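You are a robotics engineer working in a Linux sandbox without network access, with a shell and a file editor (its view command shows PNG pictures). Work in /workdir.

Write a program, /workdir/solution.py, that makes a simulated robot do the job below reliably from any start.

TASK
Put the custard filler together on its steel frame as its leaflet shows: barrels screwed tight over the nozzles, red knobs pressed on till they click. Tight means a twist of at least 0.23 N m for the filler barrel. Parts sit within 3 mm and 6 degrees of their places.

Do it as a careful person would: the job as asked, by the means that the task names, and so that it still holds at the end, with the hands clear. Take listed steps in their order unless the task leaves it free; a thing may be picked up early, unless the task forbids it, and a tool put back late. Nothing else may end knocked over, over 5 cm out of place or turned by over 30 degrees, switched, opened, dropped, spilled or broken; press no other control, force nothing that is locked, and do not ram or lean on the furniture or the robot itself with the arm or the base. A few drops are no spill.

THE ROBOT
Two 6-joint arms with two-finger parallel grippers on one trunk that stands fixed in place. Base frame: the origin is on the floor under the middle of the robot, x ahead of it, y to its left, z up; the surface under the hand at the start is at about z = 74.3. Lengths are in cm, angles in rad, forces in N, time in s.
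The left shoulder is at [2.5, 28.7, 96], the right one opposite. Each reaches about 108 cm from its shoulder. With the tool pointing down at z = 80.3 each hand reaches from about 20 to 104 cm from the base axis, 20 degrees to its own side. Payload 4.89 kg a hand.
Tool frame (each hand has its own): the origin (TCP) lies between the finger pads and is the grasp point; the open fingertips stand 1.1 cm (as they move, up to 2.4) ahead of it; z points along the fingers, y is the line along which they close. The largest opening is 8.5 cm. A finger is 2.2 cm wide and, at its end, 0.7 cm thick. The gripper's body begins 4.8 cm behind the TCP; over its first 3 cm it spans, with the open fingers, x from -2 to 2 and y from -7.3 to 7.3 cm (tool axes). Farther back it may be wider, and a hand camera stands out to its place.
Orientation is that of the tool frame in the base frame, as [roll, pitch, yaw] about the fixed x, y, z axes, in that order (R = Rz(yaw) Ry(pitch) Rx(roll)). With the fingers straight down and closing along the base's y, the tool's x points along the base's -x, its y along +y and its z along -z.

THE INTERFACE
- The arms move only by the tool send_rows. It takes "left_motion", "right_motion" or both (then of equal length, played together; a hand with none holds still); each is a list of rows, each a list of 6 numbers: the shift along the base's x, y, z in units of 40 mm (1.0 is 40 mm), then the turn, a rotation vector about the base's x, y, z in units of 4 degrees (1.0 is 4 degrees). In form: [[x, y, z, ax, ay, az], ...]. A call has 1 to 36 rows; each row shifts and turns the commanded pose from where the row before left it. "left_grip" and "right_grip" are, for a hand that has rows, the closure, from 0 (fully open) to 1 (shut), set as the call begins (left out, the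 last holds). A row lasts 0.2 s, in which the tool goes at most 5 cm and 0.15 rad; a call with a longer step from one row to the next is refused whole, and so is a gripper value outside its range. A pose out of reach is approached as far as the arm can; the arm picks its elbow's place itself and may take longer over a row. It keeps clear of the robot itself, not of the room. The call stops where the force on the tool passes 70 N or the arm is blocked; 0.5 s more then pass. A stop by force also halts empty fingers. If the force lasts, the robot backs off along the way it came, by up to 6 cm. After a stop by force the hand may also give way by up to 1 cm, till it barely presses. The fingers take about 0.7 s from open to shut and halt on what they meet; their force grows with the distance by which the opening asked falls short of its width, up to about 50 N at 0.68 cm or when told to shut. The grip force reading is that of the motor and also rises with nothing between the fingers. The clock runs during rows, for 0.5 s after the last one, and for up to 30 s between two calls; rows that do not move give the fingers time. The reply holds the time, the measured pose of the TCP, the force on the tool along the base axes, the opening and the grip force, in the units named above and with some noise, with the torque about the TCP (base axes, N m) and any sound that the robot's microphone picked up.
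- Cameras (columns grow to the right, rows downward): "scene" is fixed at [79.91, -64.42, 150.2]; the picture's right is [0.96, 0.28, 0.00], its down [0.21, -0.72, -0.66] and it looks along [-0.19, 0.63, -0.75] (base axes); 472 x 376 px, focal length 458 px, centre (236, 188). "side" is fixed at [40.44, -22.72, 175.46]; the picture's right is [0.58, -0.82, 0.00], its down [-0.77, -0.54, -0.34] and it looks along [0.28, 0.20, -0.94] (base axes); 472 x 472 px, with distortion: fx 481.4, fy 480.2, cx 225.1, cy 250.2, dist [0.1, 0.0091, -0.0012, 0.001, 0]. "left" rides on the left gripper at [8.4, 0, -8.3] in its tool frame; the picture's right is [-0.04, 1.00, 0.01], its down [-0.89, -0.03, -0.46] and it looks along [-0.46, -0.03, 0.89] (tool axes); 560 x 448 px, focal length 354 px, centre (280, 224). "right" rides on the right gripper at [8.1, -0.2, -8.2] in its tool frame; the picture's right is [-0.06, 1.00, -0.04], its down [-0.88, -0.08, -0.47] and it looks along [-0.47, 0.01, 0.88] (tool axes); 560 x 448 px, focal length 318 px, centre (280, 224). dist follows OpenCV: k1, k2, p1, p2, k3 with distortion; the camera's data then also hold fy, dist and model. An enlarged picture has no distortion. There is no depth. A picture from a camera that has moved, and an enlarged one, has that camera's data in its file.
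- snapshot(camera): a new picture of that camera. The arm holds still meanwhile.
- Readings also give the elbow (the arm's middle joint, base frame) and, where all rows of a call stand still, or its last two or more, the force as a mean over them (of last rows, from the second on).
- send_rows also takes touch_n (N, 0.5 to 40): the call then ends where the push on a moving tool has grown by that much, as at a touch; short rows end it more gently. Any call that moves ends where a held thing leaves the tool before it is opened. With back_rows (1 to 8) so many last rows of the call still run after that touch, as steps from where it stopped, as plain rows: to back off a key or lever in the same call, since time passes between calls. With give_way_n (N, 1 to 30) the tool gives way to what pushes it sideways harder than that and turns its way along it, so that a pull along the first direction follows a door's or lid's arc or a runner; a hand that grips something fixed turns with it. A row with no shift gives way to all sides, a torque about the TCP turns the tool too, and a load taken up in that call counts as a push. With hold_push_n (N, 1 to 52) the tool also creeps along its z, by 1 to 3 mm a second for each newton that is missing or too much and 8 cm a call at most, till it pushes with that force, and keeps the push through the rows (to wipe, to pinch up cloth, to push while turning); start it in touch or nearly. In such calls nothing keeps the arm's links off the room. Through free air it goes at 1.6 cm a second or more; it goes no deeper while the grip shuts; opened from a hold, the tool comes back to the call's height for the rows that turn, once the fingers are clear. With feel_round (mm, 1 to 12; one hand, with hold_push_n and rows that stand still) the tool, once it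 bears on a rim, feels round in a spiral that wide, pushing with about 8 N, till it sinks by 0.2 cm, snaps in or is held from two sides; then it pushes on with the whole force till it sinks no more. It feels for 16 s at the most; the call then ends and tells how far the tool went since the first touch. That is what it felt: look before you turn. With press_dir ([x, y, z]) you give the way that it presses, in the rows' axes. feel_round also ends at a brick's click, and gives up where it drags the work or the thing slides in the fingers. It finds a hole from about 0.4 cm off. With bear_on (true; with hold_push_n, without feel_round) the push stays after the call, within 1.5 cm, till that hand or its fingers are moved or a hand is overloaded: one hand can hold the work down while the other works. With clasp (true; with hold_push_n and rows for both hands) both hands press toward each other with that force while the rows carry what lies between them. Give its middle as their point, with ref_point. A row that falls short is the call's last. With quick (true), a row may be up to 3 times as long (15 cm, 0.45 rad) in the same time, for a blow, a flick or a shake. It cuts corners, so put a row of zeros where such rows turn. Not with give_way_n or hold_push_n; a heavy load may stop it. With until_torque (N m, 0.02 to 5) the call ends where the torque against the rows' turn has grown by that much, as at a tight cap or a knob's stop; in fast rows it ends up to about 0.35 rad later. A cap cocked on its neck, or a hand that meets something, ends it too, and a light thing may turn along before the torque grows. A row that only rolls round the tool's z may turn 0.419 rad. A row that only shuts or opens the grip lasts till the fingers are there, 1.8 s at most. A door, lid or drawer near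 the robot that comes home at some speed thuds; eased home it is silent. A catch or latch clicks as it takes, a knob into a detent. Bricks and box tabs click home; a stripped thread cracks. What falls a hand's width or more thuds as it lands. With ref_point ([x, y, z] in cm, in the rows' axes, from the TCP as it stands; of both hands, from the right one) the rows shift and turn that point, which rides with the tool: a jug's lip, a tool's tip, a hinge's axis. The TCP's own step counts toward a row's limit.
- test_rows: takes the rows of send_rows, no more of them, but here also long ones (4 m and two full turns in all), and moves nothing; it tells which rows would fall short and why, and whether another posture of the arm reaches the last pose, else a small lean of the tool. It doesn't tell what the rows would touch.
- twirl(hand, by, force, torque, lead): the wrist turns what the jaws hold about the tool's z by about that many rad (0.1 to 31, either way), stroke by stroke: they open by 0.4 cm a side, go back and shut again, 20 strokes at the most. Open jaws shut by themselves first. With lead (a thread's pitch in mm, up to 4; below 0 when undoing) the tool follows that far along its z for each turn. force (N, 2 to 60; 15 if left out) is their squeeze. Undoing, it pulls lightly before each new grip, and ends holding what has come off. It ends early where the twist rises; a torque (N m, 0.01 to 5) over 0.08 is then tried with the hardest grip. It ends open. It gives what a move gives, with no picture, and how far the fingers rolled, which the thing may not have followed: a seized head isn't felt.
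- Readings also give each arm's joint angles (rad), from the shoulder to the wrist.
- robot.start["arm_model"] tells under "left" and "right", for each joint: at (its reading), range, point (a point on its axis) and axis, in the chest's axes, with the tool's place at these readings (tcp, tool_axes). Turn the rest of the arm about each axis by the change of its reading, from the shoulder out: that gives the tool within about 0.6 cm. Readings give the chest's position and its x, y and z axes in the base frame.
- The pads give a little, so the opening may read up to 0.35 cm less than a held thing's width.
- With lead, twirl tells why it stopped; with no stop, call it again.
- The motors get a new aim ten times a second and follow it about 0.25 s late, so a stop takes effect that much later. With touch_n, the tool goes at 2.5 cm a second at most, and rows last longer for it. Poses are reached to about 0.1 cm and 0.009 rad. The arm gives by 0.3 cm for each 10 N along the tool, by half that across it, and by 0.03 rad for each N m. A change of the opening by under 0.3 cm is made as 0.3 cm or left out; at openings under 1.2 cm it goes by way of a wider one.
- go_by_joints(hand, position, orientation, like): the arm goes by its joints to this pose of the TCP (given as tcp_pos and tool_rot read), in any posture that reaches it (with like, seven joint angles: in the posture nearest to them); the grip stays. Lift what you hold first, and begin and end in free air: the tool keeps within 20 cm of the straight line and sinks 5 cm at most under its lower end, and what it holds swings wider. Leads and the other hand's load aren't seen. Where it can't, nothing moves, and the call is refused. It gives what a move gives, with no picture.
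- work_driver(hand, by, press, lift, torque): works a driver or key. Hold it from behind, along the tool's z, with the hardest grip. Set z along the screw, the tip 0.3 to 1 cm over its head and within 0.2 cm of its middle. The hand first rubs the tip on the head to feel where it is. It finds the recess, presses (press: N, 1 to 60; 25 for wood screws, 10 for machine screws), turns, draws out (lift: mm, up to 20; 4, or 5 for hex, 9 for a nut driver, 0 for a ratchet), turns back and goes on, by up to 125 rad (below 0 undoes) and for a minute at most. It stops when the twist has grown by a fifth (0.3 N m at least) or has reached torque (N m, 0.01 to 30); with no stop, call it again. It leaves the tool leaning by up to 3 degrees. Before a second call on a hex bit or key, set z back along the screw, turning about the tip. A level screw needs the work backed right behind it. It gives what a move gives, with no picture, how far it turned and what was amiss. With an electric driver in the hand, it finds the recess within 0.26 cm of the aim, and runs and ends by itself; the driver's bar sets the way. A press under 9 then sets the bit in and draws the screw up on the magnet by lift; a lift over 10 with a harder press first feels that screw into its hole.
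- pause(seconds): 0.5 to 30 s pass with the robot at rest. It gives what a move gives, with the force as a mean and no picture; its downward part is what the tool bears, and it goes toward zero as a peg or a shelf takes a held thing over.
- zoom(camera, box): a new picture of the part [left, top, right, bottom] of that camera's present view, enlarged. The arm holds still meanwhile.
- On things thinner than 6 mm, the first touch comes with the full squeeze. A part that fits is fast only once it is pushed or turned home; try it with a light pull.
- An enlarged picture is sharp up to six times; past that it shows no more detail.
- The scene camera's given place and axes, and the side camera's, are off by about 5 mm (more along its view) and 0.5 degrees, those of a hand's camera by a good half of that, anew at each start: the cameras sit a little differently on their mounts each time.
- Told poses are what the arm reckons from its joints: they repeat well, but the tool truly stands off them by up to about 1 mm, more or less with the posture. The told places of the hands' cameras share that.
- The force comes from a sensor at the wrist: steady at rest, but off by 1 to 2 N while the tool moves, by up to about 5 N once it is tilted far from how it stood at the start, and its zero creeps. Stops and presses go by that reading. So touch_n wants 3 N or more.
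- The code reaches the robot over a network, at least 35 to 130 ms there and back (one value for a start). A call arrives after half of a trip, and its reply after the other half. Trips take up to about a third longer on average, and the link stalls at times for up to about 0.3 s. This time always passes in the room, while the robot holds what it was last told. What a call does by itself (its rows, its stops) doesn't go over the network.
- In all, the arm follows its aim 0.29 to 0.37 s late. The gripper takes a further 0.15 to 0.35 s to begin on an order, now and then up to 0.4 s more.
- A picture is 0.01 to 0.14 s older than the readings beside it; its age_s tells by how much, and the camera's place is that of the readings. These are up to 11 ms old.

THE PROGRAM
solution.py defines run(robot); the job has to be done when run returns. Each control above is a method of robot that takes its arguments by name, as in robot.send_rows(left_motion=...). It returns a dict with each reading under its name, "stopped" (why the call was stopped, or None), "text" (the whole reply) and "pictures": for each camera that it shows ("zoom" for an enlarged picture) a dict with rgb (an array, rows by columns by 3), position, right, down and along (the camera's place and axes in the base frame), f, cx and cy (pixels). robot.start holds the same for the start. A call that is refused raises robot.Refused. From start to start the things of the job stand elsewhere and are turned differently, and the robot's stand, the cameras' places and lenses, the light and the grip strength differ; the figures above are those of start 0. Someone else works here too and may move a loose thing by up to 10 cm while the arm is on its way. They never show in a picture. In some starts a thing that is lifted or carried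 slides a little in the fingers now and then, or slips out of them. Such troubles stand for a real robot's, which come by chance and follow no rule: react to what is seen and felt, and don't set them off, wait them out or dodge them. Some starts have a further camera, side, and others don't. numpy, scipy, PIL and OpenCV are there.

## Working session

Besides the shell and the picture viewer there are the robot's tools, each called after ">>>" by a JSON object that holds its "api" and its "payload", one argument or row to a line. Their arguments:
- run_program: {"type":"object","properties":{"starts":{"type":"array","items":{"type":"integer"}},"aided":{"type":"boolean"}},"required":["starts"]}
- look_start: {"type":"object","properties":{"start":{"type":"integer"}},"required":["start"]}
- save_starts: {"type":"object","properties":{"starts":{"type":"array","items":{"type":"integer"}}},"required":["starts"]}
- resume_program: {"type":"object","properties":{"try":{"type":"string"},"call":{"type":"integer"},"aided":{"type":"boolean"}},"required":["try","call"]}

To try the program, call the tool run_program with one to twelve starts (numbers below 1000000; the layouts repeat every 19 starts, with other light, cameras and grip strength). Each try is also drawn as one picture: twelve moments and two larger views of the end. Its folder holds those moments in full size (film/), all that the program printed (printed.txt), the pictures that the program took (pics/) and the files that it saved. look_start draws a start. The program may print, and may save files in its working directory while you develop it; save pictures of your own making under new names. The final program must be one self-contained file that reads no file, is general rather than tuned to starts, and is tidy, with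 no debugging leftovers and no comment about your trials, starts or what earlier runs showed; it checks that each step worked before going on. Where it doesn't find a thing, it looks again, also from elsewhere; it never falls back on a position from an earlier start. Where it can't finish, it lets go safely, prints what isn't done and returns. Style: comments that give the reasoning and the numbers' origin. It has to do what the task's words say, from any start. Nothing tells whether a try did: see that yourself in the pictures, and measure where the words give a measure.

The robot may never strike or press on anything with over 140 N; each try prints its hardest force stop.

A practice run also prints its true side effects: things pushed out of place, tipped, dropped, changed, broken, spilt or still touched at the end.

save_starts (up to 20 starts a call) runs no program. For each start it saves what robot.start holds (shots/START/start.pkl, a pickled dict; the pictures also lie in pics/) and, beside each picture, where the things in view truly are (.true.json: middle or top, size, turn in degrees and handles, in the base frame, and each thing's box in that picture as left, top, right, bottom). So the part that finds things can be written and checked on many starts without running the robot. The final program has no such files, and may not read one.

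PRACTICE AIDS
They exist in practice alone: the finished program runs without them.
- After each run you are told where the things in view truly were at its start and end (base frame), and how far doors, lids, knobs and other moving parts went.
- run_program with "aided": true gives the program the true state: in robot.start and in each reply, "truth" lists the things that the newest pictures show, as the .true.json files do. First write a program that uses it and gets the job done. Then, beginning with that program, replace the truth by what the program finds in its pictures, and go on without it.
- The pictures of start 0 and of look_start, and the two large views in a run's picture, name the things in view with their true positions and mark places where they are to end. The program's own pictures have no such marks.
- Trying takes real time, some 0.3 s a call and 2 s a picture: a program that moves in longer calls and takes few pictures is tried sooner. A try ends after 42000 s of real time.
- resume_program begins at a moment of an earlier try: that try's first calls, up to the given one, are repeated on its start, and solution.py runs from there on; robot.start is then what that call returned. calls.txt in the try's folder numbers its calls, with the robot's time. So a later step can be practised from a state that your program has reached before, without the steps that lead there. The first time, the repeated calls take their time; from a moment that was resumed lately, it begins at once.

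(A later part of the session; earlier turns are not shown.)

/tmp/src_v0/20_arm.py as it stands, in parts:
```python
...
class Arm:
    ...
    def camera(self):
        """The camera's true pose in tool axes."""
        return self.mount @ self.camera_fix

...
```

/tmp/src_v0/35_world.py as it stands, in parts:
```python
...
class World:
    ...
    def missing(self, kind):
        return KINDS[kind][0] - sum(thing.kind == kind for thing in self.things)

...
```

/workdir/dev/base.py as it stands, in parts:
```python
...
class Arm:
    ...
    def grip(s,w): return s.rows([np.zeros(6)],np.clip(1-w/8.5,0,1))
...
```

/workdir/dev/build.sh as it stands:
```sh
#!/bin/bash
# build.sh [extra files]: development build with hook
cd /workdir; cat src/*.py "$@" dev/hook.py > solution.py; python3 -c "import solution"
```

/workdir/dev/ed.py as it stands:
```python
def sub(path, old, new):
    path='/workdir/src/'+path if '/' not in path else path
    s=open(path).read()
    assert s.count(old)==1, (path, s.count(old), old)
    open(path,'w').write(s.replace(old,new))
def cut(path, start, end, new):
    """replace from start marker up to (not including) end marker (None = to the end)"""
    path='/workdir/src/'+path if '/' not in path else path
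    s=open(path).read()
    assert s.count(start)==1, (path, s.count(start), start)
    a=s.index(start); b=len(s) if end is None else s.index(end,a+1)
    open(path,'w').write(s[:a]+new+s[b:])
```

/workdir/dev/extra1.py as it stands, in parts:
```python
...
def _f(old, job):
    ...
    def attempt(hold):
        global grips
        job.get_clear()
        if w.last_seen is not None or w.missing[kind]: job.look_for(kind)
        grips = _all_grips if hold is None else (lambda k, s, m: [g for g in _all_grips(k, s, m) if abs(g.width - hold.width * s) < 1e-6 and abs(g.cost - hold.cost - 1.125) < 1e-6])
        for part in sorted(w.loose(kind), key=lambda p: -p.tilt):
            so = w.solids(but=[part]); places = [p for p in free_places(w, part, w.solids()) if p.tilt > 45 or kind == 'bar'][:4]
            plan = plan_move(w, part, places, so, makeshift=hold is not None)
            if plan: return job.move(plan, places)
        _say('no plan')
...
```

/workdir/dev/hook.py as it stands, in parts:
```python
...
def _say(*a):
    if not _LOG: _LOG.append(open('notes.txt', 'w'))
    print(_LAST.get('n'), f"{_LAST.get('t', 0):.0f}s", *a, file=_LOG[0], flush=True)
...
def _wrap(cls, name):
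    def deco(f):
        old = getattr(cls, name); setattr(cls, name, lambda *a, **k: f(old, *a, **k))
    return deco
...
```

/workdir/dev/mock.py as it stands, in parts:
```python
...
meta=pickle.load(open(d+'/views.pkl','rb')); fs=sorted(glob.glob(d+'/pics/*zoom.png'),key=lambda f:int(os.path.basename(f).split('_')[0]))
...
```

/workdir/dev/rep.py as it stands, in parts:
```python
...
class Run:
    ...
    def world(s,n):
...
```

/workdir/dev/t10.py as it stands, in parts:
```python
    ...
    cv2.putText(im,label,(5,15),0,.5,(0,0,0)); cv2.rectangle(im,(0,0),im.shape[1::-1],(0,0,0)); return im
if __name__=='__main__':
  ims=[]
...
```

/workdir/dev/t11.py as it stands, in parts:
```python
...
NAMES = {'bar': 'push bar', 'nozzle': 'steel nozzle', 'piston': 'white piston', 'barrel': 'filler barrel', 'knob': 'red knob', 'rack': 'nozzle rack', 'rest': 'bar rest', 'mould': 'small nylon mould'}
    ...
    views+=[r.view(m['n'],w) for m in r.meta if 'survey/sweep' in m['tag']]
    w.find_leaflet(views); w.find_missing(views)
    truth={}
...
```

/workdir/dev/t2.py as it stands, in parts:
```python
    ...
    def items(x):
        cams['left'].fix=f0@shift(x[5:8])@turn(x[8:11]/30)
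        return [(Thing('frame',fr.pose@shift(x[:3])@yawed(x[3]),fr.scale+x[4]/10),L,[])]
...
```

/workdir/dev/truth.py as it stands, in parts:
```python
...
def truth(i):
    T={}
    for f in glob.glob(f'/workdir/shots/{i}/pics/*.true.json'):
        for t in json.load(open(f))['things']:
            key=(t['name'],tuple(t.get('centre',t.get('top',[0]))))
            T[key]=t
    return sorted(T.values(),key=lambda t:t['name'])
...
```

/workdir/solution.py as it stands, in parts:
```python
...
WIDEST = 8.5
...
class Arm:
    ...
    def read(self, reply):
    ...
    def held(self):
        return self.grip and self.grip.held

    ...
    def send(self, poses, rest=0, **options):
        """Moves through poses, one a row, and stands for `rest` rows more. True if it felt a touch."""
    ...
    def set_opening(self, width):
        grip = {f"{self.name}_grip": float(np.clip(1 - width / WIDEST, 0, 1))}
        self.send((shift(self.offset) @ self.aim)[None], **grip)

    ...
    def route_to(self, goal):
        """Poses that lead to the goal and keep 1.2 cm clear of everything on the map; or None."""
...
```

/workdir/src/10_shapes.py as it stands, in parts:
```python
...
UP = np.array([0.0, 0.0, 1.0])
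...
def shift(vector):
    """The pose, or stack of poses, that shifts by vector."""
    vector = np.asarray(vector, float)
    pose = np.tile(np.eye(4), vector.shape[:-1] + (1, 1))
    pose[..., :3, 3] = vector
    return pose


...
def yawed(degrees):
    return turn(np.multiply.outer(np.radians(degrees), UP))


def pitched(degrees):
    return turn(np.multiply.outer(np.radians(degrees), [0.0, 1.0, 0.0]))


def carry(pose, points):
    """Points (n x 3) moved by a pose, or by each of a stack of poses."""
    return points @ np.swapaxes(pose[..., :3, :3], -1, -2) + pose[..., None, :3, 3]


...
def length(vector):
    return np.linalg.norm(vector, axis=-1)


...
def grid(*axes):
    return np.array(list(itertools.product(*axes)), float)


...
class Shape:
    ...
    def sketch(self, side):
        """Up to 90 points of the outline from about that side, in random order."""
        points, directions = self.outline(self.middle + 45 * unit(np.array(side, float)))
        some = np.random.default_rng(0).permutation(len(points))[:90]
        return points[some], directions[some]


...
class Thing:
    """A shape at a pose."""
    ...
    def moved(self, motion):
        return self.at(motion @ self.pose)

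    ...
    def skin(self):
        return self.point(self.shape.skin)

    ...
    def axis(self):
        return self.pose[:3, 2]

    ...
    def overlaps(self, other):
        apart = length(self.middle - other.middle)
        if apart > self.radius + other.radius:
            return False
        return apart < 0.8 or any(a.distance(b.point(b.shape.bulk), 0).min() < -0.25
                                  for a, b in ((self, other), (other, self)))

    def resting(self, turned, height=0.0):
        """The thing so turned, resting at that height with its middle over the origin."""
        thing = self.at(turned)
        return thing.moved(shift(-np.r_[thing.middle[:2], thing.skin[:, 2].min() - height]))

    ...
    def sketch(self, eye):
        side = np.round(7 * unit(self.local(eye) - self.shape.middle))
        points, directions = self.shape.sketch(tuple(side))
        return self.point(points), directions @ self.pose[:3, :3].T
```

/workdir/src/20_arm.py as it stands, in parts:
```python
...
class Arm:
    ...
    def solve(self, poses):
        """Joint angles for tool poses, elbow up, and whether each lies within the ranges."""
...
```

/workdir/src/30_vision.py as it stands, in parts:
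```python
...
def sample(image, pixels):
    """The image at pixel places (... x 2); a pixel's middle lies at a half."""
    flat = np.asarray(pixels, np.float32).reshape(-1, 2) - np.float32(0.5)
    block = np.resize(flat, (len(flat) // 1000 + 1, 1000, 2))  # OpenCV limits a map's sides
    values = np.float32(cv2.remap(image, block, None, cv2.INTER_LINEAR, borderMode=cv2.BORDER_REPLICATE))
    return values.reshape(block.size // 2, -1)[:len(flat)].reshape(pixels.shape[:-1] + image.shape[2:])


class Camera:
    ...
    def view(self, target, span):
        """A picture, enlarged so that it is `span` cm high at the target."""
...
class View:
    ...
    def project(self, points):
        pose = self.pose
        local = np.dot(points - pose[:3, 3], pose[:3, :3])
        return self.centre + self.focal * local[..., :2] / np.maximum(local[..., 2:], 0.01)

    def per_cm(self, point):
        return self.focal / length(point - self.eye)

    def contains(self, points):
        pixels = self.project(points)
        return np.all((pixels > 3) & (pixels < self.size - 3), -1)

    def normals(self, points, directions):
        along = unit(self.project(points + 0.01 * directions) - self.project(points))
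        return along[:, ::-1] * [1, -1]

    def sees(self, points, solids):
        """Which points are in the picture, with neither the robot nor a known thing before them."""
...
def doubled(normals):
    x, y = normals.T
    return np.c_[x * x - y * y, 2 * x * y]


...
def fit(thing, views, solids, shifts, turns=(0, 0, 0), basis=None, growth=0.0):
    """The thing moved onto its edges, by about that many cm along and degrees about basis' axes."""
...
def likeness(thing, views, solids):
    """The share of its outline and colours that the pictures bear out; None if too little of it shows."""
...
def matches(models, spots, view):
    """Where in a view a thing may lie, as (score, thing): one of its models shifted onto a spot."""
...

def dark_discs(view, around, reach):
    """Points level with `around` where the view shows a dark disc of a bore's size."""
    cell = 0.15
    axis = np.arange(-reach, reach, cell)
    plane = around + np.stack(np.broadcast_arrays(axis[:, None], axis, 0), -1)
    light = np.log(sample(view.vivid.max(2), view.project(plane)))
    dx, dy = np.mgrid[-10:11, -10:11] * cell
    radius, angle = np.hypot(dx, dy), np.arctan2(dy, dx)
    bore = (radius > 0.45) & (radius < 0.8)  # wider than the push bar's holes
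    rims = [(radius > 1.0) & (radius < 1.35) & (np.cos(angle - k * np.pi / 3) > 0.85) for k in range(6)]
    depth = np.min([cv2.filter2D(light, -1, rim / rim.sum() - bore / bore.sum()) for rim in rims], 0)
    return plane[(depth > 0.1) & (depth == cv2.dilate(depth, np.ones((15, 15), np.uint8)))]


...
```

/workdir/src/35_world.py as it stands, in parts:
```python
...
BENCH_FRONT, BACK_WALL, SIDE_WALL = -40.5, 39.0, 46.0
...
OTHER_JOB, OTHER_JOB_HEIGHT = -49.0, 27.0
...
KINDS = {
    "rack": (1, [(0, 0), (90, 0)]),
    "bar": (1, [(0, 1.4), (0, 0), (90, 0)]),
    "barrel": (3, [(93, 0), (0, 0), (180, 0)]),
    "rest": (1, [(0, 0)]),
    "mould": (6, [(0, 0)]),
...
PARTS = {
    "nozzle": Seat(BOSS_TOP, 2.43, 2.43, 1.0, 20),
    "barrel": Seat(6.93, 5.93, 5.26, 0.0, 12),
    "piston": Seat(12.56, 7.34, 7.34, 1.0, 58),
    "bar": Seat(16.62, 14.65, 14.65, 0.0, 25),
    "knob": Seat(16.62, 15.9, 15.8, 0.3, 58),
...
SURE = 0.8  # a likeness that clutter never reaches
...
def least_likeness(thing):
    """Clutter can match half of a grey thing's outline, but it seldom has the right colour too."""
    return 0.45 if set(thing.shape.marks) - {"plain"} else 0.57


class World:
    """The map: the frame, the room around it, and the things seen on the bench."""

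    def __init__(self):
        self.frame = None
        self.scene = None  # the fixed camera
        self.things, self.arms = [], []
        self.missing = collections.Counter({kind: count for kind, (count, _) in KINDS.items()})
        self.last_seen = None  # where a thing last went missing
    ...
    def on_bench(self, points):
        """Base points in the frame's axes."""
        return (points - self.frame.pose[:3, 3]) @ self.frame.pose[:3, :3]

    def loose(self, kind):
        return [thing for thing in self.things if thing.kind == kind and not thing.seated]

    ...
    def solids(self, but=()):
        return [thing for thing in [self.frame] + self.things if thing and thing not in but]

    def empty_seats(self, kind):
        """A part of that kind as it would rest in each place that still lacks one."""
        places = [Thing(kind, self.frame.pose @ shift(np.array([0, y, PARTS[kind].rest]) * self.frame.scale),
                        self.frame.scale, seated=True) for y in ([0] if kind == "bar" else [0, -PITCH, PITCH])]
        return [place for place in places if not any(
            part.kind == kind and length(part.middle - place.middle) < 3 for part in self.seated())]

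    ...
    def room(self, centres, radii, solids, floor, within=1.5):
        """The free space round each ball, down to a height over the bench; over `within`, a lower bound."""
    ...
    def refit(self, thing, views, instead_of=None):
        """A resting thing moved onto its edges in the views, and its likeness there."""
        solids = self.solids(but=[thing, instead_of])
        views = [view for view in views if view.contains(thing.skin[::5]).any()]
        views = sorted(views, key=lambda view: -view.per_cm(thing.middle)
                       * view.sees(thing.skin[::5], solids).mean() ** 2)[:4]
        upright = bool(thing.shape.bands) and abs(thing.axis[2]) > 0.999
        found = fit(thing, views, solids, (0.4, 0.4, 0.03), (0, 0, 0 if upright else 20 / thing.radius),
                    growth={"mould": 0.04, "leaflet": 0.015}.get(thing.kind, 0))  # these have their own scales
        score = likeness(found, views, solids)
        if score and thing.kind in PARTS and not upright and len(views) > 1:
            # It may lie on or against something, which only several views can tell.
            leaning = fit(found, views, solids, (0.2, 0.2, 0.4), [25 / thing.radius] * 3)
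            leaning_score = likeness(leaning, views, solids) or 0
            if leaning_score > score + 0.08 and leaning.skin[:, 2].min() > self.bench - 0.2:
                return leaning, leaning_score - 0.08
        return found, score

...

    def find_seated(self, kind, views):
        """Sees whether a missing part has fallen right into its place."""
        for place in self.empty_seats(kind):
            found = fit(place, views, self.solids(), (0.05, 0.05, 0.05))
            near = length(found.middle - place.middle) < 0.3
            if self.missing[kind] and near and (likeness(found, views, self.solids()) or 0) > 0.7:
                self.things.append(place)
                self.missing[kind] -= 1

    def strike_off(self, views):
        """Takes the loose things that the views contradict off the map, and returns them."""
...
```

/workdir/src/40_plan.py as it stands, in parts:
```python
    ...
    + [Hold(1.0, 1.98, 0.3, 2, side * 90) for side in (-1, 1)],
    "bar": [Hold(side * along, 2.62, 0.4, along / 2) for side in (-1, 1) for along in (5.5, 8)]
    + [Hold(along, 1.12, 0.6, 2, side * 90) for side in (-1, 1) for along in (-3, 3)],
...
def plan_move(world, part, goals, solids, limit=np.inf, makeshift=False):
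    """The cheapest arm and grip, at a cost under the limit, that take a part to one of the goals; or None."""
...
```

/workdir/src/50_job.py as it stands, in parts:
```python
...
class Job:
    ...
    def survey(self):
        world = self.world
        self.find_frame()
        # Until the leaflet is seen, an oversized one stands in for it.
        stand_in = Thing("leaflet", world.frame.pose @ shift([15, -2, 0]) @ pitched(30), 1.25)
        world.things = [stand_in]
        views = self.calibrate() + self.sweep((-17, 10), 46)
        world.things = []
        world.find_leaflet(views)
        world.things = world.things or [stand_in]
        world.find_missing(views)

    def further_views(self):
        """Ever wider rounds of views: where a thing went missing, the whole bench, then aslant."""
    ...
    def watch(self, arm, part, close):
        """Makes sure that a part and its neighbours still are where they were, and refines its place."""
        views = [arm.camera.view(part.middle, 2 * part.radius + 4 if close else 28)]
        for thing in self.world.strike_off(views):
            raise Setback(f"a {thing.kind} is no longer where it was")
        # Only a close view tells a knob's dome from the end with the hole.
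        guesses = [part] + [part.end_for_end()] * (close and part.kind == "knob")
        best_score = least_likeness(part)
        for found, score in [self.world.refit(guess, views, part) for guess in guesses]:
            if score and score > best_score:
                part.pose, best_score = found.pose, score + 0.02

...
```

View /workdir/pics/m1.png

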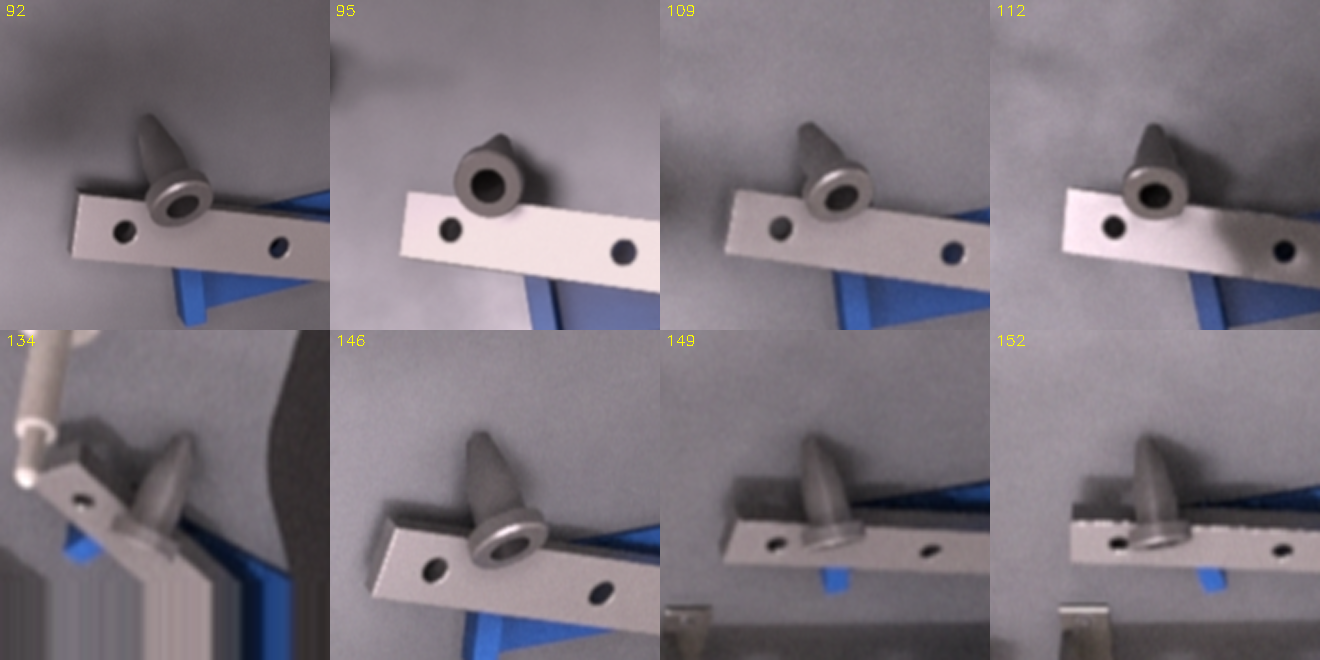

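```bash
cd /workdir/dev
cat > /tmp/e12.py <<'EOF'
from ed import *
sub('30_vision.py','''def dark_discs(''','''def agreement(thing, shifts, view):
    """For each shift of a thing, how well the view's edges run along its outline; 1 at best."""
    points, directions = thing.sketch(view.eye)
    places, wanted = points + shifts[:, None], doubled(view.normals(points, directions))
    return np.mean(np.sum(sample(view.edges, view.project(places)) * wanted, -1) * view.contains(places), 1)


def dark_discs(''')
cut('35_world.py','''            leaning = fit(found''','''    def find_seated''','''            levers = np.hypot(np.roll(thing.shape.half, 1), np.roll(thing.shape.half, 2))
            leaning = fit(found, views, solids, [0.25] * 3, 25 / levers * [1, 1, not thing.shape.bands],
                          found.pose @ shift(thing.shape.middle))
            leaning_score = likeness(leaning, views, solids) or 0
            if leaning_score > score + 0.08 and leaning.skin[:, 2].min() > self.bench - 0.2:
                return leaning, leaning_score - 0.08
        return found, score

    def models(self, kind, attitude, height):
        """The kind in an attitude, at yaws so close that its ends lie within 0.3 cm of one."""
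        model = Thing(kind, attitude, self.frame.scale)
        full_turn = 180 if model.shape.boxes else 360 if abs(model.axis[2]) < 0.999 else 1
        return [model.resting(yawed(yaw) @ attitude, height * model.scale)
                for yaw in np.arange(0, full_turn, np.degrees(0.6 / model.radius))]

    def propped(self, thing, eye, views):
        """A match slid toward the eye, to where something bears it and the views agree best."""
        ray = eye - thing.middle
        shifts = np.outer(np.arange(-2, 16, 0.2), ray / ray[2])
        shifts = shifts[np.abs(self.room(thing.skin[::3] + shifts[:, None], 0, self.solids(), 0).min(1)) < 0.3]
        views = [view for view in views if view.contains(thing.middle)]
        if not len(shifts) or len(views) < 2:
            return 0, thing
        scores = np.sum([agreement(thing, shifts, view) for view in views], 0) / (len(views) + 1)
        return scores.max(), thing.moved(shift(shifts[np.argmax(scores)]))

    def guesses(self, kind, views, newest):
        """Rounds of matches in the newest views: in each way to rest, then as a part may have fallen."""
        spots = carry(self.frame.pose, grid(np.arange(BENCH_FRONT, BACK_WALL, 0.35),
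                                            np.arange(OTHER_JOB, SIDE_WALL, 0.35), [0]))
        for tilt, height in KINDS[kind][1]:
            models = self.models(kind, pitched(tilt), height)
            yield [match for view in newest for match in matches(models, spots, view)]
        if kind in PARTS and self.last_seen is not None:
            spots = spots[self.room(spots + 2 * UP, 0, self.solids(), -np.inf, 10) < max(models[0].radius, 3)]
            models = [model for tilt in (range(-45, 46, 15) if kind == "bar" else range(0, 181, 15))
                      for model in self.models(kind, pitched(tilt) @ yawed(90), 1.5)]
            yield [self.propped(thing, view.eye, views) for view in newest
                   for _, thing in best_first(matches(models, spots, view))[:300]]

    def search(self, rounds, views, wanted):
        """Puts up to `wanted` things on the map, the best borne out first.

        The guesses come in rounds; a later round is tried only if the earlier ones leave doubt.
        """
        goal, doubtful = len(self.things) + wanted, []

        def has_room(thing):
            return len(self.things) < goal and not any(thing.overlaps(other) for other in self.solids())

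        for guesses in rounds:
            tried, patience = [], len(doubtful) + 12 + 3 * wanted
            for _, guess in best_first(guesses)[:600]:
                # A fit can settle on the wrong edges, so each place gets up to three tries.
                if sum(length(guess.middle - middle) < 0.8 for middle in tried) < 3:
                    if len(doubtful) < patience and has_room(guess):
                        tried.append(guess.middle)
                        thing, score = self.refit(guess, views)
                        if score and score > SURE and has_room(thing):
                            self.things.append(thing)
                        elif score:
                            doubtful.append((score, thing))
            if len(self.things) == goal:
                break
        for score, thing in best_first(doubtful):
            if score > least_likeness(thing) and has_room(thing):
                self.things.append(thing)

    def find_leaflet(self, views):
        """Maps the leaflet, which leans back by 30 degrees somewhere behind the frame."""
        spots = carry(self.frame.pose, grid(np.arange(10, 28, 0.35), np.arange(-16, 16, 0.35), [0.56]))
        models = [Thing("leaflet", yawed(self.frame.yaw + yaw) @ pitched(30), scale)
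                  for yaw, scale in grid(np.arange(-9, 10, 1.5), np.arange(0.9, 1.11, 0.025))]
        self.search([[match for view in views for match in matches(models, spots, view)]], views, 1)

    def find_missing(self, views, newest):
        """Searches the newest views for whatever the map lacks; all the views have to bear it out."""
        for kind in +self.missing:
            known = len(self.things)
            self.search(self.guesses(kind, views, newest), views, self.missing[kind])
            self.missing[kind] -= len(self.things) - known

''')
sub('35_world.py','''class World:''','''def best_first(pairs):
    return sorted(pairs, key=lambda pair: -pair[0])


class World:''')
sub('50_job.py','''        world.find_missing(views)

''','''        world.find_missing(views, views)

''')
sub('50_job.py','''            world.find_missing(views)
''','''            world.find_missing(views, more)
''')
sub('/workdir/dev/t11.py','w.find_missing(views)','w.find_missing(views,views)')
EOF
PYTHONPATH=. python /tmp/e12.py; cat > t23.py <<'EOF'
"""replay a look_for: RUN first_call"""
from rep import *
INV={v:k for k,v in NAMES.items()}
def replay(d,n0,verbose=True):
    R=Run(d); ms=list(itertools.takewhile(lambda m:'look_for' in m['tag'] or 'further' in m['tag'],[m for m in R.meta if m['n']>n0]))
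    w=R.world(ms[0]['n']); views=[]; t0=time.time(); truth={}
    first=sum('sweep' not in m['tag'] for m in ms[:4]); cuts=np.cumsum([0,first,10,15,10,10])
    old=w.refit
    def refit(t,v,*a):
        f,s=old(t,v,*a)
        if verbose and s and s>.45: print('    ',f.kind,f.middle,round(t.tilt),round(f.tilt),round(s,2))
        return f,s
    w.refit=refit
    for a,b in zip(cuts,cuts[1:]):
        more=[R.view(m['n'],w) for m in ms[a:b]]; views+=more; before=list(w.things)
        if not more: continue
        for v in more:
            for t in v.meta['truth'] or []: truth[t['name'],tuple(np.round(t['centre']))]=t
        w.strike_off(views); w.find_missing(views,more)
        for t in w.things:
            if t not in before:
                c=min([x for x in truth.values() if x['name']==INV[t.kind]],key=lambda x:length(t.middle-x['centre']),default=None)
                print(d,n0,'views',len(views),'found',t.kind,t.middle,round(t.tilt),'err',c and (t.middle-c['centre'],c['tilt']),round(likeness(t,views,w.solids(but=[t])) or 0,2))
        if not any(w.missing[k] for k in PARTS): break
    print(d,n0,'missing',dict(+w.missing),round(time.time()-t0),'s',flush=True)
    return w
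if __name__=='__main__':
    w=replay(sys.argv[1],int(sys.argv[2]))
EOF
python t23.py 018_start209 89
```

```text
     mould [ 66.13 -36.17  76.05] 0 0 0.78
     nozzle [57.62 -8.67 76.4 ] 30 30 0.83
018_start209 89 views 2 found nozzle [57.62 -8.67 76.4 ] 30 err (array([ 0.12, -0.17, -0.1 ]), 34) 0.83
018_start209 89 missing {} 9 s
```

```bash
cd /workdir/dev && cat > /tmp/e13.py <<'EOF'
from ed import *
cut('35_world.py','''    def refit(''','''    def models(''','''    def is_propped(self, thing):
        """Whether it is a part that lies on or against something, in none of its own ways to rest."""
        low = (thing.skin[:, 2].min() - self.bench) / thing.scale
        return thing.kind in PARTS and not any(abs(thing.tilt - tilt) < 1 and abs(low - height) < 0.2
                                               for tilt, height in KINDS[thing.kind][1])

    def refit(self, thing, views, instead_of=None):
        """A loose thing moved onto its edges in the views, and its likeness there."""
        solids = self.solids(but=[thing, instead_of])
        views = [view for view in views if view.contains(thing.skin[::5]).any()]
        views = sorted(views, key=lambda view: -view.per_cm(thing.middle)
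                       * view.sees(thing.skin[::5], solids).mean() ** 2)[:4]
        upright = bool(thing.shape.bands) and abs(thing.axis[2]) > 0.999
        found = fit(thing, views, solids, (0.4, 0.4, 0.03), (0, 0, 0 if upright else 20 / thing.radius),
                    growth={"mould": 0.04, "leaflet": 0.015}.get(thing.kind, 0))  # these have their own scales
        score, propped = likeness(found, views, solids), self.is_propped(thing)
        # Only several views tell a part's height and slant. So free a fit has to match 0.08 better.
        if score and thing.kind in PARTS and (propped or not upright) and len(views) > 1:
            levers = np.hypot(np.roll(thing.shape.half, 1), np.roll(thing.shape.half, 2))
            leaning = fit(found, views, solids, [0.25] * 3, 25 / levers * [1, 1, not thing.shape.bands],
                          found.pose @ shift(thing.shape.middle))
            leaning_score = likeness(leaning, views, solids) or 0
            if leaning_score > score + (-0.03 if propped else 0.08) and leaning.skin[:, 2].min() > self.bench - 0.2:
                return leaning, leaning_score - 0.08
        return found, score and score - 0.08 * propped

''')
sub('35_world.py','def propped(self','def settle(self')
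sub('35_world.py','self.propped(thing, view.eye','self.settle(thing, view.eye')
sub('50_job.py','''        views = [arm.camera.view(part.middle, 2 * part.radius + 4 if close else 28)]
''','''        cameras = [arm.camera] + self.fixed_cameras * self.world.is_propped(part)
        views = [camera.view(part.middle, 2 * part.radius + 4 if close else 28) for camera in cameras]
''')
EOF
PYTHONPATH=. python /tmp/e13.py; python t23.py 018_start209 89; grep -h "left the tool" ../runs/01[1-8]_*/trace.txt | sed 's/; the comm.*//' | awk '{print $2,$5,$9,$10,$(NF-11),$(NF-10),$(NF-9),$(NF-8)}'
cat > t24.py <<'EOF'
from rep import *
r=Run('018_start15'); w=r.world(r.meta[-1]['n']); t0=time.time()
for a in w.arms: a.told=a.aim=a.parking; a.joints=a.solve(a.told)[0]; a.grip=None
p=w.loose('bar')[0]; print(p.skin[:,2].min()-w.bench, w.on_bench(p.middle),w.is_propped(p))
plan=plan_move(w,p,w.empty_seats('bar'),w.solids(but=[p])); print(plan and (plan.cost,plan.grip.cost))
EOF
python t24.py
```

```text
     mould [ 66.13 -36.17  76.05] 0 0 0.78
     nozzle [57.52 -8.67 76.44] 30 34 0.75
     nozzle [57.52 -8.67 76.44] 30 34 0.76
     nozzle [57.48 -8.48 76.47] 30 35 0.8
018_start209 89 views 2 found nozzle [57.48 -8.48 76.47] 35 err (array([-0.02,  0.02, -0.03]), 34) 0.88
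018_start209 89 missing {} 9 s
mount_one/deliver/go 17} 92.66] 0.0 'stopped in row 6
fetch/back_out/line 7} 89.24] 0.0 ['stopped in row 7
fetch/back_out/line 8} 89.47] 0.0 'stopped in row 8
mount_one/deliver/go 16} 92.58] 0.0 'stopped in row 4
fetch/back_out/line 8} 89.36] 0.0 ['stopped in row 8
fetch/back_out/line 8} 93.16] 0.0 'stopped in row 8
fetch/back_out/line 8} 92.83] 0.0 ['stopped in row 7
fetch/back_out/line 8} 84.92] 0.0 ['stopped in row 5
mount_one/deliver/go 22} 94.29] 0.0 'stopped in row 8
mount_one/deliver/go 22} 97.83] 0.0 'stopped in row 10
mount_one/deliver/go 16} 91.73] 0.0 'stopped in row 8
move/deliver/go 14} 92.66] 0.0 'stopped in row 7
0.0 [-30.   -30.     0.55] False
(np.float64(1.3881830501781056), 0.4)
```

```bash
cd /workdir/dev && sed -i 's/Hold(side \* along, 2.62, 0.4, along \/ 2)/Hold(side * along, 2.62, 0.25, along \/ 2)/' ../src/40_plan.py && cat > extra2.py <<'EOF'


# ---- test of the recovery: parts are let go on the way
_DICE = []
@_wrap(Arm, 'go')
def _f(old, arm, goal, rest=0):
    if not _DICE: _DICE.append(np.random.default_rng(int(abs(arm.robot.start['pictures']['scene']['position'][0]) * 100)))
    d = _DICE[0]
    if arm.held and d.random() < _P and len(_DICE) < 16:
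        route = arm.route_to(goal)
        if route is not None:
            _DICE.append(1); k = int(max(0, d.uniform(-0.3, 0.65)) * len(route))
            if k: arm.send(route[:k])
            grip, arm.grip = arm.grip, None
            _say('DROP', grip.held.kind, arm.world.on_bench(grip.held.moved(arm.pose).middle))
            arm.send(route[k:k + 2], **{arm.name + '_grip': float(max(0, 1 - (arm.width + 2.2) / WIDEST))})
            arm.grip = grip
            arm.set_opening(0)
    old(arm, goal, rest)
_P = 0.5
EOF
cat > chk.sh <<'EOF'
#!/bin/bash
# undefined names, long lines, and a replay of a whole run
cd /workdir && python - <<'PY'
import symtable,builtins,glob
src=open('/workdir/solution.py').read(); ns={}; exec(compile(src,'s','exec'),ns)
def walk(t):
    for s in t.get_symbols():
        if t.get_name()!='top' and s.is_global() and s.is_referenced() and s.get_name() not in ns and not hasattr(builtins,s.get_name()): print('undefined',t.get_name(),s.get_name())
    for c in t.get_children(): walk(c)
walk(symtable.symtable(src,'s','exec'))
for f in sorted(glob.glob('src/*.py')):
    for i,l in enumerate(open(f)):
        if len(l)>121: print('long',f,i+1)
PY
cd dev; python mock.py ${1:-016_start212} 2>&1 | tail -8
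EOF
chmod +x chk.sh; ./build.sh; ./chk.sh; cd /workdir; cat src/*.py dev/hook.py dev/extra2.py > solution.py; dev/chk.sh; tail -4 /tmp/notes.txt | cut -c1-150
```

```text
The custard filler is together.
Trying again: the bar slipped out.
diverged at view 27 of 133
87 0s   width 2.73 / 2.72
89 0s DROP bar [-16.14 -13.98  12.5 ]
91 0s SETBACK the bar slipped out
91 0s LOOK_FOR nozzle {'bar': 1, 'rest': 1}
```

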